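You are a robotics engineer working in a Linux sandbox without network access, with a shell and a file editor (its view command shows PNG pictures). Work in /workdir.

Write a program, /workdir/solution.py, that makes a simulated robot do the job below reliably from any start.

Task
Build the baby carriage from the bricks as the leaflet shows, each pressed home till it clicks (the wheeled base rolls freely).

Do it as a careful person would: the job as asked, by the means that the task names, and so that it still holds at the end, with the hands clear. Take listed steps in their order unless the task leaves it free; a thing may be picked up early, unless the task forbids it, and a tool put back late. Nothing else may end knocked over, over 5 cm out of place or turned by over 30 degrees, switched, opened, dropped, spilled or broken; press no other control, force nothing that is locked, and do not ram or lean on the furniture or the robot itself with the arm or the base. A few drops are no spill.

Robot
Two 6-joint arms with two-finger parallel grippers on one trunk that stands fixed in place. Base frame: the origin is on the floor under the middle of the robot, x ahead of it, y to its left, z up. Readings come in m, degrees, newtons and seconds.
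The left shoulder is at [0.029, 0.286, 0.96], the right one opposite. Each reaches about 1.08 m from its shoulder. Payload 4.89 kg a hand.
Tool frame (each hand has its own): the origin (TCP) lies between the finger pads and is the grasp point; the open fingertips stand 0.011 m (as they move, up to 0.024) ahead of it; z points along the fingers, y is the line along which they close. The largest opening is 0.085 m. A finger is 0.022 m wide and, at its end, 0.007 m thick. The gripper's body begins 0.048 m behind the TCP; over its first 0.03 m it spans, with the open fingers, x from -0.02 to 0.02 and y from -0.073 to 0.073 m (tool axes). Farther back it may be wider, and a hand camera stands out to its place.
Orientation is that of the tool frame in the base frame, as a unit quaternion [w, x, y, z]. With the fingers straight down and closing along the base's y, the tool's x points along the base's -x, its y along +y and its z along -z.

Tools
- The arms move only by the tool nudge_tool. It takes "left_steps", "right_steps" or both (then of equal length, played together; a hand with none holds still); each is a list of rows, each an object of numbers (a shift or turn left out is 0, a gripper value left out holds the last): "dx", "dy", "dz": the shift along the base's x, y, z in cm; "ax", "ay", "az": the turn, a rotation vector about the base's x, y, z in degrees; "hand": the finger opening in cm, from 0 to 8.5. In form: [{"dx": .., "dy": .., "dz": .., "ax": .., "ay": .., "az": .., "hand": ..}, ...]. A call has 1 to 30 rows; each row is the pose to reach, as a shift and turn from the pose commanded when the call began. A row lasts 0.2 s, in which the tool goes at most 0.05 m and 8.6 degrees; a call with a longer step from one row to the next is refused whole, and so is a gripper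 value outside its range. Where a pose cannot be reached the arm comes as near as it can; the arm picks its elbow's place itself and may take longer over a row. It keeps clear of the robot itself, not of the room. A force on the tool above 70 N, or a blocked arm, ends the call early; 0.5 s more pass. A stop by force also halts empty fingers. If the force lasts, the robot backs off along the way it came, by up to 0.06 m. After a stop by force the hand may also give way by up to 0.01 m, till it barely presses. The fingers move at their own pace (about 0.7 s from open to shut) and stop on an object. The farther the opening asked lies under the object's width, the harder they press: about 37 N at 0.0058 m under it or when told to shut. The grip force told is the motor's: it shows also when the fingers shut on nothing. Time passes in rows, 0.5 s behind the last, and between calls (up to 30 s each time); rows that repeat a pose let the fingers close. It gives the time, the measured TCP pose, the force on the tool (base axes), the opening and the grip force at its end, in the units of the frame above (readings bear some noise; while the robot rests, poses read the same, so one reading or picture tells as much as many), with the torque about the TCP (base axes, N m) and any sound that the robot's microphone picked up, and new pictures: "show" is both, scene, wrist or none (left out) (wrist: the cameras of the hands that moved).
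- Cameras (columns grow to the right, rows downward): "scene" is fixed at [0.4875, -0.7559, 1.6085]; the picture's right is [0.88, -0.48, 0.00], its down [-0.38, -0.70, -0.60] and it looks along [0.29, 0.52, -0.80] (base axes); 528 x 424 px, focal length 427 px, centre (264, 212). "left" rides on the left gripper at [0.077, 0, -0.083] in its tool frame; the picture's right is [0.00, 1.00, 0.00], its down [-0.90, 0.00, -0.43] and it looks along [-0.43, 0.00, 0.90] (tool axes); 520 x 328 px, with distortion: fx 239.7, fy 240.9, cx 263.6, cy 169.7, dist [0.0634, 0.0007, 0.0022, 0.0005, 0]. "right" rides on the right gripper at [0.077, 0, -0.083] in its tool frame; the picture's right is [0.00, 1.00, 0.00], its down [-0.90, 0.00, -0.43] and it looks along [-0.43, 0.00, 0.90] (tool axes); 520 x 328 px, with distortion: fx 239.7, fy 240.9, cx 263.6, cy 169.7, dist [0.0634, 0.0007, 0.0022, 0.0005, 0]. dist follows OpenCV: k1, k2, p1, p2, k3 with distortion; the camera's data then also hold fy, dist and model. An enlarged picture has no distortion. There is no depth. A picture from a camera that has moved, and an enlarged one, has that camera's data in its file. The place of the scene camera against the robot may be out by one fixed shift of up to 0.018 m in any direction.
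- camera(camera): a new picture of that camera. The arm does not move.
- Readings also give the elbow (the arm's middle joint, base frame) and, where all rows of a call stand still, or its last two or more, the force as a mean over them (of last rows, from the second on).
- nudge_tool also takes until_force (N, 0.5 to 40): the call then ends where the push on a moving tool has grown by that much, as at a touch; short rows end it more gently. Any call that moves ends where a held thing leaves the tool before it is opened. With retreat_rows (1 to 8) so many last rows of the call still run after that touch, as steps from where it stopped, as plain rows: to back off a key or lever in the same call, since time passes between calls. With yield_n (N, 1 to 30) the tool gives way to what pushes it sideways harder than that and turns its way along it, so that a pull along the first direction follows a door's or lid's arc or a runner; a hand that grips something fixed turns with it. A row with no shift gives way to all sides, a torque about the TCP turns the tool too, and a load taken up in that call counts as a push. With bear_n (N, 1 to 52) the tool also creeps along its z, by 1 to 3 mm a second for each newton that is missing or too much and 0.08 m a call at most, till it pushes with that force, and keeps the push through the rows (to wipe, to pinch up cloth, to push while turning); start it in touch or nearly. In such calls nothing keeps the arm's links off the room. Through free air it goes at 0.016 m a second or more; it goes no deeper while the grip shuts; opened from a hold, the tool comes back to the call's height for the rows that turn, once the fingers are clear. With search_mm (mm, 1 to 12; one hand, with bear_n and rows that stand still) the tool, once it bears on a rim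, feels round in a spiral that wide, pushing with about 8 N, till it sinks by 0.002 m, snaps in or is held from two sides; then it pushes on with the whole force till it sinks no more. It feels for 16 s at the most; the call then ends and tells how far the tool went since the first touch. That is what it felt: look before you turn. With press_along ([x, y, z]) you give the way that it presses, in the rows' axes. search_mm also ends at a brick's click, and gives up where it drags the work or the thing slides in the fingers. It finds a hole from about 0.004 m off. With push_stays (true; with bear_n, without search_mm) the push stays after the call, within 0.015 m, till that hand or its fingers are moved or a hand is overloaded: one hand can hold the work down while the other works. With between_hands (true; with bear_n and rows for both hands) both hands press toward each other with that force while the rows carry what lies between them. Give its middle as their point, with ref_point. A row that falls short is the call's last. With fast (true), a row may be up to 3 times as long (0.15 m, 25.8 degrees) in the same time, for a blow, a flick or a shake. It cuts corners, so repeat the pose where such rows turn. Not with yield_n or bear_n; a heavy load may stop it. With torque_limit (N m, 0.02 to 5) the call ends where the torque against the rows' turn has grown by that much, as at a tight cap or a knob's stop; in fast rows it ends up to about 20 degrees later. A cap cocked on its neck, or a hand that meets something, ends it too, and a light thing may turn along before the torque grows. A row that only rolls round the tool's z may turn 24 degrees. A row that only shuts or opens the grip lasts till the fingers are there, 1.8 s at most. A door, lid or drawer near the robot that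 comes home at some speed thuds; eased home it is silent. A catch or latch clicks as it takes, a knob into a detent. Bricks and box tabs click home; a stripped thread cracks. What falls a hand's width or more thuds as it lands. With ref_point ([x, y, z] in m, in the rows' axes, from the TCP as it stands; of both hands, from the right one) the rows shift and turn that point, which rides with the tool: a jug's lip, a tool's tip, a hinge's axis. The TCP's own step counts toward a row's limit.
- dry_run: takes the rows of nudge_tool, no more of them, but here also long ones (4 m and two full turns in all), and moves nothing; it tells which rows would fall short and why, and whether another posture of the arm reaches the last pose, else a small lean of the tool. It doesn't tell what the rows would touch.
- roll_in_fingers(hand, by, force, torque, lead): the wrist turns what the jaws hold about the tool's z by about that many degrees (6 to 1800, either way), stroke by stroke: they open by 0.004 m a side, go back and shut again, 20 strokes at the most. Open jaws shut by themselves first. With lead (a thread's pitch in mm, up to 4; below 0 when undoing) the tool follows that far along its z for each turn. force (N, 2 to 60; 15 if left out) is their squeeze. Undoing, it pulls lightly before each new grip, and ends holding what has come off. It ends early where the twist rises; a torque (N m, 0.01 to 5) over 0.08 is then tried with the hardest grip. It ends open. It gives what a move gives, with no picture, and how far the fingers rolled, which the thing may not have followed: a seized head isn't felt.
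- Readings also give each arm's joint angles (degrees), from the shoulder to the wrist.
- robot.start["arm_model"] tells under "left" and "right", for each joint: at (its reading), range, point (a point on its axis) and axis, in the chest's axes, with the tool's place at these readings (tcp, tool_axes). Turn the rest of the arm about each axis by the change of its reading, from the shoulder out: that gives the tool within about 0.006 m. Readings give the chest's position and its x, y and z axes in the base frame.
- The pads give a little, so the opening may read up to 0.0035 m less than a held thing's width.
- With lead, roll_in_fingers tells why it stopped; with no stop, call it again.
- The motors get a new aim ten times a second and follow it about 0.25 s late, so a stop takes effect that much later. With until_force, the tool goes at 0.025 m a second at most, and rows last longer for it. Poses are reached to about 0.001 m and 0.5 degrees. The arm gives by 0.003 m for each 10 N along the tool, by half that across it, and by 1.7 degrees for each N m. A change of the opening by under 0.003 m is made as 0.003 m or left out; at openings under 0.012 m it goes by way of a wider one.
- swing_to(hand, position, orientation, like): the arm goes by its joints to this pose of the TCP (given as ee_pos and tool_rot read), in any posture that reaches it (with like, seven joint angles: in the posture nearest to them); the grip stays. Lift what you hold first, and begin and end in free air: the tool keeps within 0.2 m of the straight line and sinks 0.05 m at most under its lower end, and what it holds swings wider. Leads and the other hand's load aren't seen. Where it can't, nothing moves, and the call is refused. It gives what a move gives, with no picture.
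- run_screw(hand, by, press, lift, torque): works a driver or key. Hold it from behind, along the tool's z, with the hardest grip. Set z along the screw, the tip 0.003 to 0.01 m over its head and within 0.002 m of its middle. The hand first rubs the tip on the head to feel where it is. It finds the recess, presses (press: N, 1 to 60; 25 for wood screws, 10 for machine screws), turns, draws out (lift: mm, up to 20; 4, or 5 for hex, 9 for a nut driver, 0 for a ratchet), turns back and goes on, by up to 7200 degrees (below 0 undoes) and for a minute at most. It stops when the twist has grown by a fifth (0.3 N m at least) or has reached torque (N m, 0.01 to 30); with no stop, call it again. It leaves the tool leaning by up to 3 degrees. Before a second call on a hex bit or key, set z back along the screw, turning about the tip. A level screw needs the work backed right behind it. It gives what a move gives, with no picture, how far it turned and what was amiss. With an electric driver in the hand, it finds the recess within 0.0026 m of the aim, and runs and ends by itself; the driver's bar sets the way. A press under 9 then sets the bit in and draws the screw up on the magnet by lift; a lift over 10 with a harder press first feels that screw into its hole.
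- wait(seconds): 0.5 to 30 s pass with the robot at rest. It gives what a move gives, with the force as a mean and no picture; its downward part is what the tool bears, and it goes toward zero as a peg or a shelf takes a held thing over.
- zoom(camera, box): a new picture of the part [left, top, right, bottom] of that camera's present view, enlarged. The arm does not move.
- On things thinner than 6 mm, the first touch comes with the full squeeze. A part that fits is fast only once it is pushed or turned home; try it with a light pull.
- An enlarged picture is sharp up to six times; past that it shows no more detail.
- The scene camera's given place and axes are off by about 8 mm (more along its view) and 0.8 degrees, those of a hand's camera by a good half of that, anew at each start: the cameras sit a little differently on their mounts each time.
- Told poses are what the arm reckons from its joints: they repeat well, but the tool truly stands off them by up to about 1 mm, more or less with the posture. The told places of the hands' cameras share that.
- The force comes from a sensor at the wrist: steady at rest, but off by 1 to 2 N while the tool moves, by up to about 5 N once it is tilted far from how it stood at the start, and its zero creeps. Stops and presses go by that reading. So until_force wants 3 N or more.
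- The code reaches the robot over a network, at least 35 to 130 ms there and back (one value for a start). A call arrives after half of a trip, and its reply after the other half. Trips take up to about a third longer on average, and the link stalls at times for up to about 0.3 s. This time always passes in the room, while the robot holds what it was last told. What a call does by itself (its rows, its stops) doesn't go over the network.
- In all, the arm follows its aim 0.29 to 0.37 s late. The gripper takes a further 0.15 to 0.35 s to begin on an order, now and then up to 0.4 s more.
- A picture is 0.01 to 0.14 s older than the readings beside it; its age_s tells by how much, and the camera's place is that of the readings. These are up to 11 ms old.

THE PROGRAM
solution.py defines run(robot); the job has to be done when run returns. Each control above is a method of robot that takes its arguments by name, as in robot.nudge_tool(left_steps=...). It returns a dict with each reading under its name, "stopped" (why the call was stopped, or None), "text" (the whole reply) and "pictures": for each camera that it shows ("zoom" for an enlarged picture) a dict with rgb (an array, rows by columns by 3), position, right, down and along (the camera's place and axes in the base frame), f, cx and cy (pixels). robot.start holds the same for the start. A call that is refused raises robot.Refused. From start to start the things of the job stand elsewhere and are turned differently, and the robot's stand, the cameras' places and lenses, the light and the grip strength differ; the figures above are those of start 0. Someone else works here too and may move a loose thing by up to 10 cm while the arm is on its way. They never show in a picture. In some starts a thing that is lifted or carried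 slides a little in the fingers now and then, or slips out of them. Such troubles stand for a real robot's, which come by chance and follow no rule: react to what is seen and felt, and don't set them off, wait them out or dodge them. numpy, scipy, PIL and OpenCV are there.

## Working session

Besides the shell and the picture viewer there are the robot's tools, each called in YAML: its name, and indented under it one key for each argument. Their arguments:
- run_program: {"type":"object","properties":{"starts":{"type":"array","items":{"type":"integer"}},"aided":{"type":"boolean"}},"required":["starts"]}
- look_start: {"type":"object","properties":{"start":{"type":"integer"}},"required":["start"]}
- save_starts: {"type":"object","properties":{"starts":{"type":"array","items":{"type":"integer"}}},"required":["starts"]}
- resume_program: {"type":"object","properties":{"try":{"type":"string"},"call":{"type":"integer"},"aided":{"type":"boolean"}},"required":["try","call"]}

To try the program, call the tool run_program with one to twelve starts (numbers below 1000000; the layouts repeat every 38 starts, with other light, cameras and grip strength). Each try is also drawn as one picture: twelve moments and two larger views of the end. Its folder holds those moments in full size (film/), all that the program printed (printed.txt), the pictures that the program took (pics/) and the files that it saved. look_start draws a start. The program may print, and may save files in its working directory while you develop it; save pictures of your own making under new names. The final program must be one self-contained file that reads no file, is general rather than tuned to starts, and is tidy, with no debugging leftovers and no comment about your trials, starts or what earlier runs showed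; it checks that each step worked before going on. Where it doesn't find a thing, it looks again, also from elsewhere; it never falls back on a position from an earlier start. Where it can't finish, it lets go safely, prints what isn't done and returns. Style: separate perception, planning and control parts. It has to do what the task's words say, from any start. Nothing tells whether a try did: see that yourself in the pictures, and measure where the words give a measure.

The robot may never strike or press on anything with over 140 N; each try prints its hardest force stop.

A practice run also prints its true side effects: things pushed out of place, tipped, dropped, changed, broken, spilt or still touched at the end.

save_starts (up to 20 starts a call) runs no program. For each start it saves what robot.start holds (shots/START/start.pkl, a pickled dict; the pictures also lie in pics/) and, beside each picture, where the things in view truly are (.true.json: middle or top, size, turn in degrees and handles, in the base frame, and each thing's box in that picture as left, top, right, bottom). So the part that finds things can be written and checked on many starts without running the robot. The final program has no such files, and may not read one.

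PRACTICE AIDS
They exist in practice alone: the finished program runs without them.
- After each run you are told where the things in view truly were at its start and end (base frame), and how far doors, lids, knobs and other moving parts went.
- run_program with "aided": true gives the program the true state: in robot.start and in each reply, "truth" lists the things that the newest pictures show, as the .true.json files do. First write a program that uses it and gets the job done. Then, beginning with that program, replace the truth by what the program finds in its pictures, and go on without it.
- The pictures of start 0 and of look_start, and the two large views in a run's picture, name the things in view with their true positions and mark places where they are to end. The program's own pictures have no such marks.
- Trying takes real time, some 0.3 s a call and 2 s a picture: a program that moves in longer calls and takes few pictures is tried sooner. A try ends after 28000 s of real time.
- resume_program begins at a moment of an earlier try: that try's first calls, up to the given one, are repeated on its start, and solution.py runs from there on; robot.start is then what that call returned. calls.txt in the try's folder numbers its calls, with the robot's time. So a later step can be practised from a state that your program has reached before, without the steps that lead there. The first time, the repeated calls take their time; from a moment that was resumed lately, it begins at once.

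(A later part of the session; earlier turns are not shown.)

```bash
cd /workdir && cat src/e_reach.py src/f_plan.py src/g_arm.py
```

```text
# =============================================================================
# Planning: what the arms reach
# =============================================================================

SIDES = {"left": 1, "right": -1}
SHOULDER = np.array([0.06, 0.42, 0.96])
ARM_LENGTH = 0.817
ARM_OFFSET = 0.134
WRIST_LINK = 0.1
WRIST_TO_TOOL = 0.242
WRIST_TURN = 160.0
FINGERS_DOWN = make_pose(turn=(0, 180, 0))


def tool_pose(position, yaw=0.0, tilt=0.0, roll=0.0):
    """The fingers point down, tilted toward the heading `yaw`; the camera rides behind them."""
    pose = make_pose(position)
    pose[:3, :3] = Rotation.from_euler("ZYX", (yaw, -tilt, roll), degrees=True).as_matrix()
    return pose @ FINGERS_DOWN


def tool_angles(tool):
    """The yaw, tilt and roll of a tool pose."""
    return Rotation.from_matrix((tool @ FINGERS_DOWN)[:3, :3]).as_euler("ZYX", degrees=True) * (1, -1, 1)


def backed_off(tool, distance):
    return shifted(tool, -distance * tool[:3, 2])


def arm_plane(side, point):
    """For a wrist at this point: the heading of the arm's plane and the wrist's (out, up) in it."""
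    way = point - SHOULDER * (1, SIDES[side], 1)
    out = np.sqrt(max(way[0] ** 2 + way[1] ** 2 - ARM_OFFSET ** 2, 1e-6))
    yaw = np.degrees(np.arctan2(way[1], way[0]) + SIDES[side] * np.arctan2(ARM_OFFSET, out))
    return yaw, np.array([out, way[2]])


def wrist_joint(side, tool):
    """The heading of the arm's plane, and the (out, up) in it of the joint at the forearm's end."""
    yaw, wrist = arm_plane(side, backed_off(tool, WRIST_TO_TOOL)[:3, 3])
    link = np.array([-tool[2, 2], tool[:3, 2] @ heading(yaw)])
    return yaw, wrist - WRIST_LINK * link / np.linalg.norm(link)


def spare_reach(side, tool):
    """How much farther the arm could stretch than this pose needs."""
    return ARM_LENGTH - float(np.linalg.norm(wrist_joint(side, tool)[1]))


def wrist_turn(side, tool):
    return wrap(np.degrees(np.arctan2(-tool[0, 1], tool[1, 1])) - wrist_joint(side, tool)[0])


def reaches(side, tool, margin=15 * MM):
    return spare_reach(side, tool) > margin and abs(wrist_turn(side, tool)) < WRIST_TURN


def arm_boxes(side, tool, opening):
    """The hand, and one box for the wrist and forearm, in the base frame."""
    yaw, joint = wrist_joint(side, tool)
    across = -SIDES[side] * ARM_OFFSET
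    forearm = Box.between(np.array([joint[0] - 0.35, -0.4 * across, joint[1] - 0.06]),
                          np.array([joint[0] + 0.06, 1.4 * across, joint[1] + 0.06]))
    shoulder = level_pose(*SHOULDER * (1, SIDES[side], 1), yaw)
    return [box.moved(tool) for box in hand_boxes(opening)] + [forearm.moved(shoulder)]


def between(side, start, goal, stride, turn_stride=7.0):
    """Even steps from one tool pose to another, turning the way that the wrist allows."""
    angles = tool_angles(start)
    change = wrap(tool_angles(goal) - angles)
    change[0] += 360 * round((wrist_turn(side, goal) - wrist_turn(side, start) - change[0]) / 360)
    shift = goal[:3, 3] - start[:3, 3]
    count = int(np.ceil(max(np.linalg.norm(shift) / stride, np.linalg.norm(change) / turn_stride, 1e-6)))
    return [tool_pose(start[:3, 3] + share * shift, *(angles + share * change))
            for share in np.arange(1, count + 1) / count]


def viewing_pose(point, yaw, tilt, distance):
    """The tool pose from which the camera has the point in the middle of its picture."""
    tool = tool_pose((0, 0, 0), yaw, tilt)
    return shifted(tool, point - transform(tool, CAMERA_PLACE + distance * CLEAR_SIGHT))


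# =============================================================================
# Planning: grips, places and routes
# =============================================================================

CLUTTER_HEIGHT = BRICK_HEIGHT + STUD_HEIGHT
LOOK_DISTANCE = 75 * MM
PLACING_MARGIN = 25 * MM


class Scene:
    """What is known of the table and the things on it."""

    def __init__(self):
        self.table = 0.74
        self.leaflet = None
        self.base = None
        self.built = []
        self.loose = []
        self.ground = None

    def still_to_build(self):
        return [slot for slot in LEAFLET_STEPS if slot not in self.built]

    def missing(self):
        """The kinds of which the table should hold more than have been found."""
        wanted, found = [slot.kind for slot in self.still_to_build()], [part.kind for part in self.loose]
        short = [kind for kind in dict.fromkeys(wanted) if found.count(kind) < wanted.count(kind)]
        return short + [BASE] * (self.base is None)

    def note(self, part):
        if part.kind is BASE:
            self.base = part.pose
        else:
            self.loose.append(part)

    def forget(self, part):
        if part.kind is BASE:
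            self.base = None
        else:
            self.loose.remove(part)

    def leaflet_boxes(self):
        return [] if self.leaflet is None else [LEAFLET_BOX.moved(self.leaflet)]

    def leaflet_screens(self):
        return [] if self.leaflet is None else [transform(self.leaflet, LEAFLET_CORNERS)]

    def members(self):
        """The base and the parts on it."""
        if self.base is None:
            return []
        return [Part(BASE, self.base)] + [Part(slot.kind, self.base @ slot.pose) for slot in self.built]

    def carriage(self):
        return [box for part in self.members() for box in part.boxes]

    def carriage_solids(self):
        return () if self.base is None else carriage_wireframe(tuple(self.built)).moved(self.base).solids

    def obstacles(self, without=None):
        """The boxes of everything but one part."""
        boxes = [box for part in self.loose if part is not without for box in part.boxes] + self.leaflet_boxes()
        return boxes if without and without.kind is BASE else boxes + self.carriage()

    def screens(self):
        """The corners of the things that may hide a loose part or be mistaken for one."""
        return [box.corners() for box in self.carriage()] + self.leaflet_screens()

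    def on_table(self, points):
        """Whether the points lie over the stretch of table that the parts were found on."""
        return bool((points[:, :2] @ self.ground[:, :2].T + self.ground[:, 2] < 0).all())


@dataclass(frozen=True)
class Grip:
    """A way to take a part: `hold` is the tool's pose in the part's frame."""
    side: str
    part: Part
    hold: np.ndarray
    width: float
    opening: float

    @property
    def tool(self):
        return self.part.pose @ self.hold

    def above(self, distance):
        """The tool pose from which the open fingers come down over the part."""
        across = self.tool[:3, 1]
        up = np.array([0, 0, 1.0]) - across[2] * across
        return shifted(self.tool, distance * up / np.linalg.norm(up))


def hold_of(kind, turn=0, offset=0.0, tilt=0, roll=0):
    """The tool's pose on an upright part, and the width between the pads."""
    width = kind.width if turn % 180 == 0 else kind.length
    lean, side_lean = np.sin(np.radians((tilt, abs(roll))))
    tips = heading(turn) * (offset + 12 * MM * lean)
    tips[2] = kind.tip_height + 11 * MM * lean + (width / 2 + 8 * MM) * side_lean
    return backed_off(tool_pose(tips, turn, tilt, roll), fingertip(width)), width


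@functools.cache
def placing_hold(slot):
    """The hold to press a part home: fingers beside the carriage, camera over its middle."""
    if slot.yaw:
        return hold_of(slot.kind)[0]
    return hold_of(slot.kind, 0 if slot.column > 5 else 180, -slot.inward)[0]


def placing_poses(base, slot):
    turns = (0, 180) if slot.yaw else (0,)
    return [base @ slot.pose @ level_pose(0, 0, 0, turn) @ placing_hold(slot) for turn in turns]


def approach_pose(side, base, slot):
    """A tool pose above and short of the slot, from which the camera sees the slot bare."""
    tools = [tool for tool in placing_poses(base, slot) if reaches(side, tool, 0)] or placing_poses(base, slot)
    tool = shifted(min(tools, key=lambda tool: abs(wrist_turn(side, tool))), (0, 0, CLUTTER_HEIGHT + 10 * MM))
    poses = [shifted(tool, -short * tool[:3, 0]) for short in (36 * MM, 18 * MM)]
    return next((pose for pose in poses if reaches(side, pose)), tool)


def lined_up(kind, pose, goal):
    """Whether a part at this pose would sink onto the studs under the goal."""
    apart = transform(pose, kind.studs - (0, 0, kind.height)) - transform(goal, kind.studs - (0, 0, kind.height))
    return np.linalg.norm(apart[:, :2], axis=1).max() < 0.5 * MM and np.abs(apart[:, 2]).max() < 1 * MM


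def pressing_force(slot):
    return min(max(22.0, 10.0 + 3.4 * studs_under(slot)), 34.0)


def thumb_pose(side, base, slot):
    """The pose in which the shut fingers touch the studs of the part in this slot."""
    top = transform(base @ slot.pose, slot.kind.studs.mean(0)) + (0, 0, STUD_HEIGHT + fingertip(0))
    top += np.sign(5 - slot.column) * slot.inward * base[:3, 0]
    return max((tool_pose(top, yaw_of(base) + turn) for turn in (0, 180)), key=lambda tool: -abs(wrist_turn(side, tool)))


def holds_well(slot, held, opening):
    """Whether a part that sits like this in the fingers can still be pressed into its slot."""
    tool = inverse(held.pose)
    lowest = min(pad.moved(tool).corners()[:, 2].min() for pad in hand_boxes(opening)[:2])
    floor = -3.5 * MM if slot.bricks_below else STUD_HEIGHT - 0.5 * MM
    return floor < lowest < slot.kind.height - 2 * MM and lean_of(tool) > 170


def can_place(side, base, slot, margin):
    return any(reaches(side, backed_off(tool, 30 * MM), margin) for tool in placing_poses(base, slot))


def can_build(side, base, margin):
    outermost = (LEAFLET_STEPS[0], LEAFLET_STEPS[-4], *LEAFLET_STEPS[-3:])
    return all(can_place(side, base, slot, margin) for slot in outermost)


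def near(boxes, point, distance):
    return [box for box in boxes
            if np.linalg.norm((box.pose[:3, 3] - point)[:2]) < distance + np.linalg.norm(box.half)]


def fitted_grip(side, part, hold, width, obstacles, room=1.5 * MM):
    """The grip with the widest opening that has room among the obstacles, or None."""
    tool = part.pose @ hold
    if not all(reaches(side, pose, 8 * MM) for pose in (tool, shifted(tool, (0, 0, 40 * MM)))):
        return None
    for play in (7 * MM, 4 * MM, 2 * MM):
        opening = min(width + 2 * play, FULL_OPENING)
        boxes = arm_boxes(side, tool, opening)
        if (clearance(boxes[:4], near(obstacles, tool[:3, 3], 0.08)) > room + play / 3
                and clearance(boxes[4:], obstacles) > room + 5 * MM):
            return Grip(side, part, hold, width, opening)
    return None


def placing_grips(side, part, slot, obstacles, room=1.5 * MM):
    """The grips with which this arm could take the part and put it straight into the slot."""
    holds = [level_pose(0, 0, 0, turn) @ placing_hold(slot) for turn in range(0, 360, part.kind.symmetry)]
    grips = [fitted_grip(side, part, hold, part.kind.width, obstacles, room) for hold in holds]
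    return [grip for grip in grips if grip]


def moving_grips(part, obstacles):
    """Grips that serve to carry the part elsewhere, the plainest first."""
    kind = part.kind
    turns = (0, 180) if kind.length > 70 * MM or kind.form == "slope" else (0, 90, 180, 270)
    slide = 30 * MM if kind is BASE else max(kind.length / 2 - 20 * MM, 0)
    offsets = sorted({0, -slide / 2, -slide, slide / 2}, key=abs)
    rolls = (0, -3, 3) if kind.height < BRICK_HEIGHT else (0, -6, 6)
    for roll, tilt, offset in itertools.product(rolls, (0, 12, 22, 32, 40), offsets):
        grips = [fitted_grip(side, part, *hold_of(kind, turn, offset, tilt, roll), obstacles)
                 for side in SIDES for turn in turns if offset == 0 or turn % 180 == 0]
        yield from sorted(filter(None, grips), key=grip_cost)


def grip_cost(grip):
    """Low for a roomy, narrow grip well within the arm's reach and the wrist's turn."""
    return (grip.width / 0.1 - (grip.opening - grip.width) / 0.02 - min(spare_reach(grip.side, grip.tool), 0.1) / 0.1
            + abs(wrist_turn(grip.side, grip.tool)) / 300)


def plan_move(part, goals, scene):
    """A grip and the first of the goal poses to which it can bring the part, or None."""
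    obstacles = scene.obstacles(without=part)
    for grip in itertools.islice(moving_grips(part, obstacles), 12):
        for goal in goals:
            if fitted_grip(grip.side, Part(part.kind, goal), grip.hold, grip.width, obstacles):
                return grip, goal
    return None


def inspection_pose(grip, scene):
    """A tool pose over the part, as near to the grip as may be, from which the camera has it in plain sight."""
    part, obstacles = grip.part, scene.obstacles(without=grip.part)
    yaw, tilt, _ = tool_angles(grip.tool)
    poses = [backed_off(grip.tool, LOOK_DISTANCE + 35 * MM * (part.kind is BASE))]
    poses += [viewing_pose(part.centre, yaw + turn, lean, distance) for distance in (0.19, 0.27)
              for lean in (0, tilt, 25) for turn in (0, 45, -45, 90, -90, 135, -135, 180)]
    solids = [box.planes() for box in obstacles if box.corners()[:, 2].max() > scene.table + 2 * CLUTTER_HEIGHT]
    poses = (pose for pose in poses if reaches(grip.side, pose, 8 * MM)
             and clearance(arm_boxes(grip.side, pose, FULL_OPENING), obstacles) > 10 * MM)
    return next((pose for pose in poses
                 if hidden(part.corners, transform(pose, CAMERA_PLACE), solids).mean() < 0.1), None)


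def overshadowed(scene, slot):
    """The loose parts that will be hard to get at once this slot is filled."""
    obstacles = carriage_boxes(scene.base, scene.built + [slot])
    return [part for part in scene.loose if flat_distance(part.pose, scene.base) < 0.2
            and part.kind in [later.kind for later in scene.still_to_build() if later is not slot]
            and not any(lean_of(grip.tool) > 167 for grip in itertools.islice(moving_grips(part, obstacles), 1))]


def slots_before(kind):
    """The slots that are filled before the last part of this kind is wanted."""
    return LEAFLET_STEPS[:max(index for index, slot in enumerate(LEAFLET_STEPS) if slot.kind is kind)]


def free_spots(part, scene, site, most=40):
    """Poses on the table, nearest first, from which the part can go straight onto a carriage at the site."""
    slot = LEAFLET_STEPS[len(slots_before(part.kind))]
    sides = [side for side in SIDES if can_build(side, site, PLACING_MARGIN)] or list(SIDES)
    obstacles = scene.obstacles(without=part) + carriage_boxes(site, slots_before(part.kind))
    places = itertools.product(np.arange(0.6, 0.95, 0.02), span(0.7, 0.02))
    spots = []
    for x, y in sorted(places, key=lambda place: np.linalg.norm(place - part.centre[:2])):
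        close = near(obstacles, np.array([x, y, 0]), 0.1)
        if not any(reaches(side, tool_pose((x, y, scene.table)), 40 * MM) for side in sides):
            continue
        for turn in (0, 30, -30, 60, -60, 90, -90, 135, -135, 180):
            spot = Part(part.kind, level_pose(x, y, scene.table, yaw_of(part.pose) + turn))
            if (scene.on_table(spot.corners) and clearance(spot.boxes, close) > 22 * MM
                    and any(placing_grips(side, spot, slot, obstacles, 8 * MM) for side in sides)):
                spots.append(spot.pose)
        if len(spots) >= most:
            break
    return spots


def resting_places(grip, origin, scene):
    """Poses on the table at which the hand can set down what it holds: its origin, then others near by."""
    part, obstacles = grip.part, scene.obstacles()

    def fits(pose, room):
        spot = Part(part.kind, pose)
        return (clearance(spot.boxes, near(obstacles, spot.centre, 0.15)) > room
                and fitted_grip(grip.side, spot, grip.hold, grip.width, obstacles, room / 3))

    if lean_of(origin) < 1 and abs(origin[2, 3] - scene.table) < 3 * MM and fits(origin, 8 * MM):
        yield origin
    places = itertools.product(np.arange(0.6, 0.95, 0.04), span(0.7, 0.04))
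    places = sorted(places, key=lambda place: np.linalg.norm(place - part.centre[:2]))
    for room, (x, y) in itertools.product((30 * MM, 10 * MM), places):
        poses = [level_pose(x, y, scene.table, yaw_of(part.pose) + turn) for turn in (0, 45, -45, 90, -90)]
        yield from itertools.islice(
            (pose for pose in poses if scene.on_table(transform(pose, part.kind.corners)) and fits(pose, room)), 1)


def overview_pose(side, point):
    """A tool pose with a wide view of the table about this point."""
    yaw = arm_plane(side, point)[0]
    poses = [viewing_pose(point, yaw, tilt, 0.3) for tilt in (0, 10, 20, 30, 40)]
    return next((pose for pose in poses if reaches(side, pose)), poses[-1])


def poses_round(side, point, scene):
    """Tool poses from which the camera sees a point from different sides."""
    poses, solids = [], [box.planes() for box in scene.leaflet_boxes()]
    for turn in (-135, -70, 0, 70, 135):
        yaw = arm_plane(side, point)[0] + turn
        choices = (viewing_pose(point, yaw, tilt, distance) for tilt in (12, 0, 25, -12, 40) for distance in (0.21, 0.26, 0.32))
        poses += itertools.islice((pose for pose in choices if reaches(side, pose)
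                                   and not hidden(point[None], transform(pose, CAMERA_PLACE), solids)[0]
                                   and clearance(arm_boxes(side, pose, FULL_OPENING), scene.obstacles()) > 25 * MM), 1)
    return poses


def in_the_way(site, scene):
    """The loose parts that lie too near a base at this site."""
    boxes = carriage_boxes(site, ())
    return [part for part in scene.loose
            if flat_distance(part.pose, site) < 0.17 and clearance(part.boxes, boxes) < 14 * MM]


def site_cost(site, scene, takers):
    """About how many extra moves it takes to build at this site.  `takers` holds each part's arms."""
    sides = {side for side in SIDES if can_build(side, site, PLACING_MARGIN + 15 * MM)}
    if not sides:
        return np.inf
    blocking = in_the_way(site, scene) if site is not scene.base else []
    local = np.abs(transform(inverse(site), [part.centre for part in scene.loose]))
    overshadowed = (local[:, 0] < 0.11) & (local[:, 1] < 0.075)
    moves = sum(1.0 if part in blocking or not takers[part] & sides else 0.5 * shaded
                for part, shaded in zip(scene.loose, overshadowed))
    return moves + (2 - len(sides)) + (site is not scene.base) * (1 + 2 * flat_distance(site, scene.base))


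def good_sites(scene):
    """Poses for the base to be built on, the best first; its present pose is among them if it will do."""
    takers = {part: {side for side in SIDES if reaches(side, tool_pose(part.centre))} for part in scene.loose}
    sites = [level_pose(x, y, scene.table, yaw) for x in np.arange(0.64, 0.86, 0.02) for y in span(0.24, 0.02)
             for yaw in range(30, 151, 15)]
    sites = [site for site in sites if scene.on_table(transform(site, WHEELS))] + [scene.base]
    costs = [site_cost(site, scene, takers) for site in sites]
    for index in np.argsort(costs)[:np.isfinite(costs).sum()]:
        if sites[index] is scene.base or clearance(carriage_boxes(sites[index], ()), scene.leaflet_boxes()) > 0.06:
            yield sites[index]


def calibration_poses(side, mark):
    """Tool poses that show one part from many sides and distances."""
    yaw = arm_plane(side, mark.centre)[0]
    poses = [viewing_pose(mark.centre, yaw + turn, tilt, distance) for turn, tilt, distance in (
        (-110, 0, 0.18), (-60, 0, 0.30), (-20, 25, 0.18), (0, -12, 0.19), (20, 20, 0.32), (60, 0, 0.26), (110, 0, 0.18))]
    return [pose for pose in poses if reaches(side, pose)]


def touch_spot(side, scene):
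    """A bare place on the table for this arm to feel, as a tool pose at the table's height."""
    obstacles = scene.obstacles()
    places = [np.array([x, SIDES[side] * y, scene.table]) for x in np.arange(0.66, 0.86, 0.02)
              for y in np.arange(-0.04, 0.4, 0.02)]
    tools = [tool_pose(place) for place in places if scene.on_table(place[None]) and reaches(side, tool_pose(place), 0.05)]
    return max(tools, default=None, key=lambda tool: clearance(
        arm_boxes(side, backed_off(tool, fingertip(0)), 20 * MM)[:6], obstacles))


def route(side, start, goal, opening, load, scene):
    """Waypoints that take the tool up, across and down to the goal, clear of everything, or None.

    `load` is the list of boxes, in the tool frame, of what the hand holds.
    """
    obstacles = scene.obstacles()
    depth = max(-box.moved(shifted(pose, -pose[:3, 3])).corners()[:, 2].min()
                for pose in (start, goal) for box in hand_boxes(opening) + load)
    floor = scene.table + CLUTTER_HEIGHT + 12 * MM + depth

    def clear(first, second):
        return all(spare_reach(side, tool) > 4 * MM
                   and clearance(arm_boxes(side, tool, opening) + [box.moved(tool) for box in load],
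                                 near(obstacles, tool[:3, 3], 0.45)) > 8 * MM
                   for tool in between(side, first, second, 20 * MM, 10.0))

    for rise, pull in sorted(itertools.product(np.arange(0, 0.25, 0.03), (0, 0.06, 0.12)), key=sum):
        ends = [shifted(pose, (0, 0, max(floor + rise - pose[2, 3], 0))) for pose in (start, goal)]
        inward = [shifted(pose, -pull * heading(arm_plane(side, pose[:3, 3])[0])) for pose in ends]
        waypoints = [ends[0], *inward, ends[1]]
        if all(clear(first, second) for first, second in zip(waypoints, waypoints[1:])):
            return waypoints + [goal]
    return None


# =============================================================================
# Control: one arm
# =============================================================================

ROWS_PER_CALL = 22
STRIDE = 30 * MM
ARM_STIFFNESS = 1100.0  # newtons per metre, at its softest


class Trouble(Exception):
    """A step did not work out; it may after a fresh look."""


class Arm:
    """One arm with its hand and camera.  `aim` is the commanded pose, `pose` the measured one."""

    def __init__(self, robot, side):
        self.robot, self.side = robot, side
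        self.lens = robot.start["pictures"][side]
        self.mount = np.eye(4)
        self.clicks = 0
        self._read(robot.start)
        self.aim = self.pose

    def _read(self, reply):
        w, x, y, z = reply[self.side + "_tool_rot"]
        self.pose = make_pose(reply[self.side + "_ee_pos"], Rotation.from_quat((x, y, z, w)).as_rotvec(degrees=True))
        self.opening = reply[self.side + "_gripper_width"]
        self.force = np.array(reply[self.side + "_contact_force"])
        self.stopped = reply["stopped"]
        self.clicks += "click" in str(reply.get("heard"))

    def _row(self, pose, opening):
        values = np.r_[100 * (pose[:3, 3] - self.aim[:3, 3]), turn_of(pose @ inverse(self.aim))]
        row = dict(zip(("dx", "dy", "dz", "ax", "ay", "az"), values.tolist()))
        return row if opening is None else {**row, "hand": 100 * float(opening)}

    def _aim_after(self, rows):
        """The pose that the robot holds as commanded once it has played these rows, or some of them."""
        def off(pose):
            return np.linalg.norm(pose[:3, 3] - self.pose[:3, 3])

        if not self.stopped:
            return self.pose if off(rows[-1]) > 2 * MM and np.linalg.norm(self.force) < 2.5 else rows[-1]
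        if "row's line" not in self.stopped:
            return self.pose
        return min((pose for start, end in zip([self.aim] + rows, rows)
                    for pose in between(self.side, start, end, 0.2 * MM)), key=off)

    def play(self, poses, opening=None, **options):
        """Runs through these poses, one a row.  Tells whether it got to the end."""
        for first in range(0, len(poses), ROWS_PER_CALL):
            batch = poses[first:first + ROWS_PER_CALL]
            rows = [self._row(pose, opening) for pose in batch]
            try:
                self._read(self.robot.nudge_tool(**{self.side + "_steps": rows}, **options))
            except self.robot.Refused as refusal:
                raise Trouble(f"the move was refused: {refusal}") from refusal
            self.aim = self._aim_after(batch)
            if self.stopped:
                return False
        return True

    def follow(self, waypoints, opening=None, stride=STRIDE, **options):
        """Goes straight from waypoint to waypoint, pausing at each so as not to cut the corner."""
        poses = [self.aim]
        for goal in waypoints:
            if not np.allclose(goal, poses[-1], atol=1e-5):
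                poses += between(self.side, poses[-1], goal, stride) + [goal, goal]
        return self.play(poses[1:-2] or poses, opening, **options)

    def rise(self, height, **options):
        return self.follow([shifted(self.aim, (0, 0, height))], **options)

    def sink(self, depth, force, stride=1 * MM):
        """Lowers the tool till it pushes with this force; tells whether it came to that."""
        return not self.rise(-depth, stride=stride, until_force=force)

    def set_fingers(self, opening):
        for _ in range(2):
            self.play([self.aim], opening)
            if abs(self.opening - opening) < 1.5 * MM:
                return

    def zoom(self, box):
        reply = self.robot.zoom(camera=self.side, box=[int(edge) for edge in box])
        return View(reply["pictures"]["zoom"], self.pose, self.opening, self.mount)

    def look(self, points, least_width=130):
        """An enlarged picture that takes in these points."""
        local = transform(inverse(self.pose @ CAMERA), points)
        pixels = (self.lens["cx"], self.lens["cy"]) + self.lens["f"] * local[:, :2] / np.maximum(local[:, 2:], 0.02)
        size = np.array(self.lens["rgb"].shape[1::-1])
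        low, high = np.clip(pixels.min(0), 0, size), np.clip(pixels.max(0), 0, size)
        half = size / 2 * min(1.0, max(((high - low) / size).max(), least_width / size[0]))
        middle = np.clip((low + high) / 2, half, size - half)
        return self.zoom(np.r_[middle - half, middle + half])
```

```bash
cd /workdir && cat dev/wrap.py dev/build.py dev/util.py dev/rep.py dev/ed.py dev/show.py dev/e11.py dev/t27.py dev/t11.py dev/t12.py; free -m; nproc; ls runs | tail -30; df -h /workdir
```

```text
import pickle, traceback, builtins, time
np.set_printoptions(precision=2,suppress=True,linewidth=220)
NOW=[0.0,0]; VIEWS=[]; BB=[None]
def LOG(*a):
    with open('log.txt','a') as f: builtins.print('%6.1f #%d v%d'%(*NOW,len(VIEWS)-1),*a,file=f)
print=LOG
class Spy:
    def __init__(s,robot): s.robot=robot; s.start=robot.start; s.Refused=robot.Refused; s.truth=robot.start.get('truth')
    def __getattr__(s,name):
        def call(**k):
            r=getattr(s.robot,name)(**k); NOW[0]=r.get('t',NOW[0]); NOW[1]+=1; s.last=r
            if r.get('truth'): s.truth=r['truth']
            if name=='nudge_tool':
                h='left' if 'left_steps' in k else 'right'
                odd=[l[:110] for l in r['text'].split('\n') if not l.startswith(('left_','right_','chest','t:','left joints','right joints'))]
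                with open('moves.txt','a') as f: builtins.print('%6.1f #%d'%tuple(NOW),h[0],len(k[h+'_steps']),np.array(list(k[h+'_steps'][-1].values())),{a:b for a,b in k.items() if 'steps' not in a} or '',r[h+'_ee_pos'],'F',r[h+'_contact_force'],'w',r[h+'_gripper_width'],r[h+'_finger_force'],odd or '',file=f)
            return r
        return call
def p6(T): return np.r_[T[:3,3]*1000,turn_of(T)]
def _snap(b):
    sc=b.scene; c=lambda T: None if T is None else T.copy()
    return dict(table=sc.table,leaflet=c(sc.leaflet),base=c(sc.base),built=[LEAFLET_STEPS.index(s) for s in sc.built],loose=[(p.kind.name,p.pose.copy()) for p in sc.loose],ground=sc.ground,held=b.held and (b.held.kind.name,b.held.pose.copy()))
_zoom=Arm.zoom
def _z(self,box):
    v=_zoom(self,box)
    VIEWS.append(dict(call=NOW[1],side=self.side,f=v.focal,cx=v.centre[0]+.5,cy=v.centre[1]+.5,told=v.told,tool=v.tool,opening=v.opening,mount=v.mount,scene=_snap(BB[0]),truth=self.robot.truth))
    return v
Arm.zoom=_z
_sw=Builder.sight_work
def _sight(self,slot,slack):
    held,seat=_sw(self,slot,slack); self.dev_seat=seat
    if VERBOSE: LOG('    sight',slot.kind.name,p6(inverse(seat)@held),'held',p6(self.held.pose@placing_hold(slot))[[0,2,4]],'base',self.scene.base[:2,3]*1000,'%.1f'%yaw_of(self.scene.base))
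    return held,seat
Builder.sight_work=_sight
_press=Builder.press
def _pr(self,force):
    arm=self.working
    if not self.held:
        ok=_press(self,force); LOG('  thumb',ok); return ok
    seat=self.dev_seat; e=p6(inverse(seat)@arm.pose@self.held.pose)
    ok=_press(self,force)
    LOG('  press',arm.side[0],self.held.kind.name,force,'OK' if ok else 'FAIL',e,'low',p6(inverse(seat)@arm.pose@self.held.pose)[:3],'stop',bool(arm.stopped))
    return ok
Builder.press=_pr
_ofs=Builder.offset_from_seat
def _o(self,slot):
    r=_ofs(self,slot); LOG('     offset',None if r is None else p6(r),'held',p6(self.held.pose@placing_hold(slot))[[0,2,4]]); return r
Builder.offset_from_seat=_o
_sip=Builder.shows_in_place
def _s(self,slot):
    r=_sip(self,slot)
    if not r: LOG('  NOT SHOWN',slot.kind.name)
    return r
Builder.shows_in_place=_s
VERBOSE=False
def run(robot):
    b=BB[0]=Builder(Spy(robot))
    try: main(b)
    except Exception: LOG(traceback.format_exc())
    LOG('built %d cpu %.0f'%(len(b.scene.built),time.process_time()))
    pickle.dump(dict(views=VIEWS,mounts={s:a.mount for s,a in b.arms.items()},scene=_snap(b)),open('data.pkl','wb'))
def main(b): b.build()
import glob,sys
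src=''.join(open(f).read() for f in sorted(glob.glob('/workdir/src/*.py')))
src=src.rstrip('\n')+'\n'
open('/workdir/dev/sol.py','w').write(src)
if len(sys.argv)>1:
    extra=''.join('\n\n'+open(f).read() for f in sys.argv[1:] if f!='final')
    open('/workdir/solution.py','w').write(src+extra)
import pickle,sys,cv2,numpy as np,time
sys.path.insert(0,'/workdir/dev')
from sol import *
from sheet import sheet
np.set_printoptions(precision=3,suppress=True,linewidth=200)
def tool_of(pos,q):
    T=np.eye(4); T[:3,:3]=Rotation.from_quat([q[1],q[2],q[3],q[0]]).as_matrix(); T[:3,3]=pos; return T
def mkview(e,mount=None): return View(e['pic'],tool_of(e['pos'],e['rot']),e['width'],np.eye(4) if mount is None else mount)
def draw(v,items,z=2,crop=False):
    im=cv2.resize(v.rgb[...,::-1],None,fx=z,fy=z,interpolation=cv2.INTER_CUBIC); allp=[]
    for it in items:
        fr,pose=it[:2]; col=it[2] if len(it)>2 else (255,0,255)
        P=(v.project(transform(pose,fr.points))+0.5)*z-0.5; allp.append(P)
        for p in P: cv2.circle(im,(int(p[0]*16),int(p[1]*16)),14,col,-1,cv2.LINE_AA,4)
    if crop:
        P=np.vstack(allp); c=(P.min(0)+P.max(0))/2; h=max((P.max(0)-P.min(0)))/2+15
        im=cv2.getRectSubPix(im,(int(2*h),int(2*h)),(float(c[0]),float(c[1])))
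    return im
NAMES={'grey wheeled base':BASE,'red two-by-two brick':RED,'orange round brick':ORANGE,'white two-by-six building plate':WHITE,'blue two-by-four brick':BLUE,'light blue two-by-two brick':SKY,'yellow two-by-four brick':YELLOW,'pink two-by-two building plate':PINK,'light green two-by-four brick':GREEN_4,'light green two-by-three brick':GREEN_3,'light green two-by-two sloped brick':SLOPE_2,'light green two-by-three sloped brick':SLOPE_3,'black two-by-four brick':BLACK}
def unslim(d,mount=None):
    T=d['told']
    return View(dict(rgb=d['rgb'],f=d['f'],cx=d['cx'],cy=d['cy'],right=T[:3,0],down=T[:3,1],along=T[:3,2],position=T[:3,3]),d['tool'],d['opening'],np.eye(4) if mount is None else mount)
import json
def truth_scene(i):
    th={}
    for c in ('scene','left','right'):
        for t in json.load(open(f'/workdir/shots/{i}/pics/000_{c}.true.json'))['things']: th[(t['name'],tuple(t['centre']))]=t
    sc=Scene()
    for t in th.values():
        k=NAMES[t['name']]; p=level_pose(*t['centre'][:2],0.74,t['yaw'])
        if k is BASE: sc.base=p
        else: sc.loose.append(Part(k,p))
    return sc
import glob
KINDS={k.name:k for k in NAMES.values()}
def scene_of(d):
    sc=Scene(); sc.table=d['table']; sc.leaflet=d['leaflet']; sc.base=d['base']; sc.built=[LEAFLET_STEPS[i] for i in d['built']]; sc.loose=[Part(KINDS[n],p) for n,p in d['loose']]; sc.ground=d['ground']; return sc
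class Run:
    def __init__(s,name):
        s.dir=glob.glob(f'/workdir/runs/{name}*')[0]; s.D=pickle.load(open(s.dir+'/data.pkl','rb')); s.V=s.D['views']
        s.pics=sorted(glob.glob(s.dir+'/pics/*_zoom.png'),key=lambda f:int(f.split('/')[-1].split('_')[0]))[-len(s.V):]
    def view(s,k,final_mount=False):
        d=dict(s.V[k]); d['rgb']=cv2.imread(s.pics[k])[...,::-1]
        return unslim(d,s.D['mounts'][d['side']] if final_mount else d['mount'])
    def scene(s,k): return scene_of(s.V[k]['scene'])
    def held(s,k):
        h=s.V[k]['scene']['held']; return h and Part(KINDS[h[0]],h[1])
import sys,glob,re
for a in sys.argv[1:]:
    for d in sorted(glob.glob(f'/workdir/runs/{a}*')):
        try: L=open(d+'/log.txt').read().split('\n')
        except Exception as e: print(d,e); continue
        ok=sum(' OK ' in l for l in L); fail=sum(' FAIL ' in l for l in L)
        print('==',d.split('/')[-1],'ok',ok,'fail',fail)
        tb=False
        for l in L:
            if 'Traceback' in l: tb=True
            if not l.strip() or ' OK ' in l or ' FAIL ' in l or l.strip().startswith(('~','^')): continue
            if tb and l.startswith('    '): continue
            if tb and 'File' in l: print('      ',re.sub(r'.*line ','',l)); continue
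            print('  ',l.replace('stopped in row','row').replace('; the commanded pose is now the measured one','')[:150])
def sub(p,a,b,n=1):
    s=open(p).read(); assert s.count(a)>=1,(p,a); open(p,'w').write(s.replace(a,b) if n==0 else s.replace(a,b,n))
def between(p,a,b,new):
    s=open(p).read(); i=s.index(a); j=s.index(b,i) if b else len(s); open(p,'w').write(s[:i]+new+s[j:])
A,B,C,D,E_,F,G,H=['/workdir/src/'+n for n in 'a_head.py b_model.py c_fit.py d_find.py e_reach.py f_plan.py g_arm.py h_job.py'.split()]
from util import *
ims=[]
for a in sys.argv[2:]:
    if '_' in a: R=Run(a); continue
    im=cv2.imread(R.pics[int(a)]); cv2.putText(im,a,(5,25),0,0.8,(255,0,255),2); ims.append(im)
c=int(sys.argv[1]); sheet(ims,'dev/v.png',c,min(640,1600//c))
# drop parts on purpose, then look at them from round about
_rng=np.random.default_rng(7)
def main(b):
    global _rng
    _rng=np.random.default_rng(int(b.arms['left'].pose[0,3]*1e4))
    b.get_ready(); b.take_stock(); b.persist(b.prepare_site); sc=b.scene
    n=int(_rng.choice([3,4,7,9]))
    for slot in LEAFLET_STEPS[:n]: b.persist(b.add,slot)
    done=0
    for part in sorted(sc.loose,key=lambda p:flat_distance(p.pose,sc.base)):
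        try:
            part=same_part(part,sc.loose,0.02)
            g=part and next(moving_grips(part,sc.obstacles(without=part)),None)
            if not g: continue
            b.take(b.look_closely(g)); arm=b.working
            if done%3==2:
                pt=transform(sc.base,(_rng.uniform(-.07,.07),_rng.uniform(-.04,.04),0)); pt[2]=max(x.corners()[:,2].max() for x in sc.carriage())+0.06
                if not reaches(arm.side,tool_pose(pt)): pt=part.centre+(0,0,.08)
            else: pt=part.centre+(0,0,_rng.uniform(.06,.09))
            for _ in range(20):
                T=tool_pose(pt,arm_plane(arm.side,pt)[0]+_rng.uniform(-120,120),_rng.uniform(-75,50)*(1 if done%3<2 else .6),_rng.uniform(-35,35))
                if reaches(arm.side,T) and clearance(arm_boxes(arm.side,T,.085),sc.obstacles())>.015 and min(x.corners()[:,2].min() for x in arm_boxes(arm.side,T,.085))>sc.table+.03: break
            else: T=tool_pose(pt)
            b.travel(T); kind=b.held.kind; arm.set_fingers(.085); b.held=None; arm.rise(.03)
            b.look_around(pt); k0=len(VIEWS)-1
            p=np.r_[pt[:2],sc.table]; view=arm.look(p+np.array(level_shifts(0.13,0.13)))
            spots=stray_spots([view],kind,sc)
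            if kind not in sc.missing(): LOG('UPRIGHT',kind.name); done+=1; continue
            if not spots: LOG('NOSPOT',kind.name); done+=1; continue
            k1=len(VIEWS)
            for pose in poses_round(arm.side,spots[0],sc):
                b.travel(pose); arm.look(spots[0]+np.array(level_shifts(.055,.055)))
            LOG('STRAY',kind.name.replace(' ','_'),k1,len(VIEWS),*spots[0]); done+=1
            views=[unspy(v) for v in RAW[k1:]]
            f=StrayFit(views,kind,sc).find(spots[0]); LOG('   fit',p6(f.pose),f.evidence); STRAYS.append(f)
        except Trouble as t:
            LOG('trouble',t); b.recover(False)
RAW=[]; STRAYS=[]; unspy=lambda v:v
_z2=Arm.zoom
def _z3(self,box):
    v=_z2(self,box); RAW.append(v); return v
Arm.zoom=_z3
_obs=Scene.obstacles
Scene.obstacles=lambda self,without=None: _obs(self,without)+[x for s in STRAYS for x in s.boxes]
from util import *
import re
ims=[]
for d in sorted(glob.glob(f'/workdir/runs/{sys.argv[1]}*')):
    try: R=Run(d.split('/')[-1])
    except Exception: continue
    for l in open(d+'/log.txt'):
        if 'NOSPOT' in l: print(d[-2:],l.strip())
        if 'STRAY' not in l: continue
        w=l.split('STRAY')[1].split(); kind=KINDS[w[0].replace('_',' ')]; k1,k2=int(w[1]),int(w[2]); spot=np.array(w[3:6],float)
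        views=[R.view(k) for k in range(k1,k2)]; sc=R.scene(k1)
        t=time.time(); f=StrayFit(views,kind,sc).find(spot)
        low=f.corners[:,2].min()-sc.table
        print(len(ims),d[-2:],kind.name,len(views),'score %.2f lean %.0f low %.1f  %.1fs'%(f.evidence,lean_of(f.pose),low*1000,time.time()-t))
        v=views[len(views)//2]; fr=visible_part(v,kind.wireframe,f.pose)
        im=draw(v,[(fr,f.pose)],2,True) if len(fr.points) else draw(v,[],1)
        im=cv2.resize(im,(300,300)); cv2.putText(im,str(len(ims)),(5,25),0,0.8,(255,255,255),2); ims.append(im)
sheet(ims,'dev/v.png',7,230)
from util import *
for i in range(38):
    sc=truth_scene(i); out=[]
    for p in [Part(BASE,sc.base)]+sc.loose:
        ob=sc.obstacles(p)
        if p.kind is not BASE:
            slot=[s for s in LEAFLET_STEPS if s.kind is p.kind][0]
            if any(placing_grips(s,p,slot,ob) for s in SIDES): continue
        g=next(moving_grips(p,ob),None)
        nm=p.kind.name.replace(' brick','').replace(' ','')
        if g is None: out.append(f'!!{nm}{p.pose[:2,3].round(2)},{yaw_of(p.pose):.0f}')
        else:
            a=tool_angles(g.hold); out.append(f'{nm}:t{a[1]:.0f}'+(f'r{a[2]:.0f}' if abs(a[2])>1 else '')+('L' if g.width>0.04 and p.kind is not BASE else ''))
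    print(i,' '.join(out).replace('wheeledbase','B'))
from util import *
for i in range(38):
    t0=time.time(); sc=truth_scene(i)
    sc.ground=ConvexHull(np.vstack([p.corners for p in sc.loose+[Part(BASE,sc.base)]])[:,:2]).equations
    site=next(good_sites(sc),None)
    if site is None: print(i,'none'); continue
    sides=[s for s in SIDES if can_build(s,site,0.04)]
    B=in_the_way(site,sc) if site is not sc.base else []
    print(i,'stay' if site is sc.base else 'move',site[:2,3].round(2),round(yaw_of(site)),sides,'blockers',len(B),[len(free_spots(b,sc,site)) for b in B],'relay',sum(not any(reaches(s,tool_pose(p.centre)) for s in sides) for p in sc.loose),'%.1fs'%(time.time()-t0))
               total        used        free      shared  buff/cache   available
Mem:            3984         362        3475          13         372        3622
Swap:              0           0           0
2
017_start38
017_start42
017_start44
017_start48
018_start38
018_start39
018_start40
018_start42
018_start44
018_start48
019_start39
019_start40
019_start42
019_start43
019_start48
019_start50
019_start53
019_start54
019_start55
019_start62
019_start66
019_start71
020_start40
020_start66
021_start72
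021_start73
021_start74
021_start75
021_start76
021_start77
Filesystem      Size  Used Avail Use% Mounted on
/dev/vda        252G  3.0G   79G   4% /
```

```bash
cd /workdir && python3 dev/rep.py 019_start71 019_start50 019_start48 019_start54 019_start55; grep -h "NOSPOT\|UPRIGHT\|trouble" runs/021*/log.txt; cat runs/019_start71/log.txt | tail -30
```

```text
== 019_start71 ok 13 fail 0
    108.9 #59 v26 moving the wheeled base
    229.5 #135 v41 moving the white 2x6 plate
    239.0 #138 v42 trouble: no room to take the white 2x6 plate
    242.8 #140 v43 moving the white 2x6 plate
    370.8 #228 v57 trouble: the fingers did not close on the blue 2x4 brick
    628.9 #397 v91 trouble: no way to move the green 2x2 slope
    631.8 #399 v92 trouble: no way to move the green 2x2 slope
    634.2 #401 v93 trouble: no way to move the green 2x2 slope
    656.6 #423 v106 trouble: no way to move the green 2x2 slope
    667.2 #425 v107 trouble: no way to move the green 2x2 slope
    669.8 #427 v108 trouble: no way to move the green 2x2 slope
    692.1 #449 v121 trouble: no way to move the green 2x2 slope
    703.9 #451 v122 trouble: no way to move the green 2x2 slope
    703.9 #451 v122 Traceback (most recent call last):
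       2037, in run
       2041, in main
       1976, in build
       1969, in persist
   <run_path>.Trouble: too many tries
    703.9 #451 v122 built 13 cpu 90
== 019_start50 ok 14 fail 1
    109.6 #57 v25 moving the light blue 2x2 brick
    136.0 #73 v28 trouble: something new lies on the building site
    144.8 #77 v30 moving the wheeled base
    367.9 #232 v58      offset [ 0.33  0.21  2.63 -0.21 -0.2   0.17] held [-1.08 -0.66 -0.64]
    410.0 #256 v63 moving the yellow 2x4 brick
    452.4 #280 v66 trouble: the yellow 2x4 brick slipped out of the fingers
    651.1 #407 v93 moving the green 2x3 brick
    767.6 #474 v105 trouble: the red 2x2 brick slipped out of the fingers
    771.6 #476 v106 looking for: red 2x2 brick
    790.8 #496 v118 looking for: red 2x2 brick
    815.9 #516 v130 looking for: red 2x2 brick
    838.2 #536 v142 trouble: the red 2x2 brick is not to be seen
    847.3 #538 v143 looking for: red 2x2 brick
    866.4 #558 v155 looking for: red 2x2 brick
    891.5 #578 v167 looking for: red 2x2 brick
    913.7 #598 v179 trouble: the red 2x2 brick is not to be seen
    941.5 #620 v192 looking for: red 2x2 brick
    965.3 #640 v204 looking for: red 2x2 brick
    990.1 #660 v216 looking for: red 2x2 brick
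   1012.0 #680 v228 trouble: the red 2x2 brick is not to be seen
   1020.8 #682 v229 looking for: red 2x2 brick
   1039.8 #702 v241 looking for: red 2x2 brick
   1064.7 #722 v253 looking for: red 2x2 brick
   1086.4 #742 v265 trouble: the red 2x2 brick is not to be seen
   1094.8 #744 v266 looking for: red 2x2 brick
   1113.8 #764 v278 looking for: red 2x2 brick
   1138.7 #784 v290 looking for: red 2x2 brick
   1160.8 #804 v302 trouble: the red 2x2 brick is not to be seen
   1189.0 #826 v315 looking for: red 2x2 brick
   1213.1 #846 v327 looking for: red 2x2 brick
   1238.2 #866 v339 looking for: red 2x2 brick
   1260.1 #886 v351 trouble: the red 2x2 brick is not to be seen
   1268.2 #888 v352 looking for: red 2x2 brick
   1287.1 #908 v364 looking for: red 2x2 brick
   1311.4 #928 v376 looking for: red 2x2 brick
   1332.8 #948 v388 trouble: the red 2x2 brick is not to be seen
   1332.8 #948 v388 Traceback (most recent call last):
       2037, in run
       2041, in main
       1976, in build
       1969, in persist
   <run_path>.Trouble: too many tries
   1332.8 #948 v388 built 14 cpu 207
== 019_start48 ok 2 fail 2
    105.8 #57 v25 moving the green 2x3 slope
    136.5 #72 v27 moving the red 2x2 brick
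    172.8 #92 v30 trouble: something lies where the red 2x2 brick was to go
    174.9 #94 v31 moving the red 2x2 brick
    209.0 #111 v34 moving the wheeled base
    305.8 #168 v44   NOT SHOWN red 2x2 brick
    336.7 #185 v48      offset None held [-4.41 -0.36 -0.61]
    337.9 #187 v49      offset [ 0.2  -0.19  7.14 -0.24 -0.21  0.13] held [-4.36 -0.4  -1.21]
    351.5 #199 v52      offset [-0.77 -0.35  3.26 -0.41 -0.09 -0.52] held [-4.35 -0.29 -1.85]
    352.8 #201 v53      offset None held [-4.35 -0.29 -1.85]
    371.1 #209 v53   thumb False
    372.2 #211 v54   NOT SHOWN red 2x2 brick
    372.2 #211 v54 trouble: the red 2x2 brick is not in its slot
    374.8 #213 v55 looking for: red 2x2 brick
    391.9 #232 v67 looking for: red 2x2 brick
    427.4 #252 v79 looking for: red 2x2 brick
    493.9 #284 v93 trouble: the red 2x2 brick met something on its way down
    511.1 #292 v95 looking for: red 2x2 brick
    528.5 #312 v107 looking for: red 2x2 brick
    563.7 #332 v119 looking for: red 2x2 brick
    635.2 #364 v133 trouble: the red 2x2 brick met something on its way down
    670.0 #392 v147 looking for: red 2x2 brick
    705.3 #412 v159 looking for: red 2x2 brick
    741.5 #432 v171 looking for: red 2x2 brick
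    810.8 #464 v185 trouble: the red 2x2 brick met something on its way down
    828.0 #472 v187 looking for: red 2x2 brick
    845.5 #492 v199 looking for: red 2x2 brick
    880.7 #512 v211 looking for: red 2x2 brick
    949.7 #544 v225 trouble: the red 2x2 brick met something on its way down
    967.0 #552 v227 looking for: red 2x2 brick
    984.4 #572 v239 looking for: red 2x2 brick
   1020.4 #592 v251 looking for: red 2x2 brick
   1086.0 #624 v265 trouble: the red 2x2 brick met something on its way down
   1120.6 #652 v279 looking for: red 2x2 brick
   1154.6 #672 v291 looking for: red 2x2 brick
   1189.0 #692 v303 looking for: red 2x2 brick
   1258.2 #724 v317 trouble: the red 2x2 brick met something on its way down
   1275.4 #732 v319 looking for: red 2x2 brick
   1293.0 #752 v331 looking for: red 2x2 brick
   1326.5 #772 v343 looking for: red 2x2 brick
   1396.3 #804 v357 trouble: the red 2x2 brick met something on its way down
   1396.3 #804 v357 Traceback (most recent call last):
       2037, in run
       2041, in main
       1976, in build
       1969, in persist
   <run_path>.Trouble: too many tries
   1396.3 #804 v357 built 2 cpu 457
== 019_start54 ok 17 fail 0
    102.6 #57 v25 looking for: red 2x2 brick
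    120.9 #77 v37 looking for: red 2x2 brick
    159.8 #97 v49 moving the green 2x4 brick
    220.1 #115 v52 moving the wheeled base
    619.8 #380 v105 moving the green 2x3 brick
    713.8 #442 v116 moving the red 2x2 brick
    762.5 #477 v122 moving the green 2x3 slope
    810.6 #502 v125 trouble: the fingers did not close on the green 2x3 slope
    884.1 #550 v135 built 17 cpu 119
== 019_start55 ok 17 fail 0
    104.8 #57 v25 looking for: orange round brick, black 2x4 brick
    124.0 #77 v37 looking for: orange round brick
    195.6 #100 v50 moving the wheeled base
    210.4 #109 v51 trouble: the wheeled base slipped out of the fingers
    212.2 #111 v52 looking for: wheeled base
    228.7 #130 v64 looking for: orange round brick
    298.0 #153 v77 moving the wheeled base
    474.4 #272 v100 moving the blue 2x4 brick
    529.7 #307 v106 moving the yellow 2x4 brick
    757.1 #444 v132 moving the green 2x3 brick
    853.6 #506 v143 moving the red 2x2 brick
    983.8 #587 v158 built 17 cpu 155
 279.9 #163 v45 UPRIGHT blue 2x4 brick
 307.3 #178 v48 UPRIGHT red 2x2 brick
 330.0 #192 v51 UPRIGHT pink 2x2 plate
 384.5 #220 v60 trouble no room to take the yellow 2x4 brick
 529.1 #296 v100 UPRIGHT black 2x4 brick
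 551.2 #310 v103 UPRIGHT green 2x3 brick
 577.8 #325 v106 UPRIGHT green 2x2 slope
 607.7 #340 v109 UPRIGHT white 2x6 plate
 680.8 #380 v120 UPRIGHT blue 2x4 brick
 704.3 #395 v123 NOSPOT light blue 2x2 brick
 160.6 #82 v29 trouble: the fingers did not close on the light blue 2x2 brick
 334.2 #185 v54 UPRIGHT green 2x3 brick
 408.6 #225 v65 UPRIGHT white 2x6 plate
 434.8 #240 v68 NOSPOT light blue 2x2 brick
 460.0 #254 v71 UPRIGHT green 2x3 slope
 484.0 #268 v74 UPRIGHT black 2x4 brick
 609.2 #332 v93 UPRIGHT green 2x4 brick
 640.0 #348 v96 NOSPOT blue 2x4 brick
 409.5 #237 v59 trouble: the light blue 2x2 brick slipped out of the fingers
 649.4 #361 v89 UPRIGHT pink 2x2 plate
 806.2 #442 v113 UPRIGHT black 2x4 brick
 838.0 #458 v116 UPRIGHT green 2x2 slope
 250.5 #160 v45 UPRIGHT blue 2x4 brick
 263.4 #168 v46 trouble the fingers did not close on the light blue 2x2 brick
 335.0 #210 v58 NOSPOT red 2x2 brick
 362.3 #225 v61 UPRIGHT blue 2x4 brick
 384.4 #239 v64 UPRIGHT green 2x4 brick
 462.9 #279 v75 UPRIGHT pink 2x2 plate
 521.5 #312 v83 NOSPOT red 2x2 brick
 270.7 #163 v43 trouble: the fingers did not close on the red 2x2 brick
 338.3 #213 v56 UPRIGHT pink 2x2 plate
 417.4 #253 v67 NOSPOT yellow 2x4 brick
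 447.5 #268 v70 UPRIGHT green 2x3 slope
 472.9 #282 v73 UPRIGHT white 2x6 plate
 498.2 #297 v76 NOSPOT green 2x3 brick
 525.4 #311 v79 UPRIGHT green 2x4 brick
 599.0 #350 v90 UPRIGHT red 2x2 brick
 626.5 #365 v93 UPRIGHT black 2x4 brick
 650.4 #380 v96 UPRIGHT light blue 2x2 brick
 331.1 #185 v49 UPRIGHT blue 2x4 brick
 353.0 #199 v52 UPRIGHT green 2x3 slope
 381.7 #214 v55 NOSPOT red 2x2 brick
 411.5 #229 v58 NOSPOT red 2x2 brick
 584.3 #318 v85 UPRIGHT green 2x3 brick
 612.0 #333 v88 UPRIGHT green 2x2 slope
 696.1 #373 v99 NOSPOT light blue 2x2 brick
 771.7 #413 v110 UPRIGHT black 2x4 brick
 430.2 #269 v65   press l yellow 2x4 brick 34.0 OK [-0.18  0.2   4.89  0.14 -0.1   0.41] low [-1.13  0.27 -2.21] stop True
 468.6 #295 v70   press l light blue 2x2 brick 23.6 OK [-0.09 -0.39  5.39 -0.27  0.09  0.27] low [-0.93  0.13 -1.01] stop True
 502.1 #315 v74   press r light blue 2x2 brick 23.6 OK [-0.31 -0.18  5.5  -0.12 -0.02  0.02] low [-0.02 -1.36 -0.37] stop True
 535.5 #335 v78   press l pink 2x2 plate 23.6 OK [-0.33 -0.03  5.47 -0.04  0.21  0.29] low [ 0.47  0.47 -1.63] stop True
 569.0 #356 v82   press r red 2x2 brick 23.6 OK [-0.16  0.39  4.57  0.37  0.14 -0.02] low [-1.5   0.25 -1.24] stop True
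 601.4 #376 v86   press r green 2x4 brick 34.0 OK [-0.4  -0.01  5.3  -0.03 -0.07 -0.37] low [ 3.87 -0.25 -2.33] stop True
 626.3 #394 v90   press r green 2x3 brick 23.6 OK [ 0.32 -0.24  5.77 -0.24  0.2   0.22] low [1.39 0.1  0.06] stop True
 628.9 #397 v91 trouble: no way to move the green 2x2 slope
 631.8 #399 v92 trouble: no way to move the green 2x2 slope
 634.2 #401 v93 trouble: no way to move the green 2x2 slope
 656.6 #423 v106 trouble: no way to move the green 2x2 slope
 667.2 #425 v107 trouble: no way to move the green 2x2 slope
 669.8 #427 v108 trouble: no way to move the green 2x2 slope
 692.1 #449 v121 trouble: no way to move the green 2x2 slope
 703.9 #451 v122 trouble: no way to move the green 2x2 slope
 703.9 #451 v122 Traceback (most recent call last):
  File "solution.py", line 2037, in run
    try: main(b)
         ~~~~^^^
  File "solution.py", line 2041, in main
    def main(b): b.build()
                 ~~~~~~~^^
  File "solution.py", line 1976, in build
    self.persist(self.add, slot)
    ~~~~~~~~~~~~^^^^^^^^^^^^^^^^
  File "solution.py", line 1969, in persist
    raise Trouble("too many tries")
<run_path>.Trouble: too many tries

 703.9 #451 v122 built 13 cpu 90
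```

```bash
cd /workdir && python3 dev/show.py 3 021_start72 123 021_start76 67 76 021_start77 55 58 99
```

```text
(no output)
```

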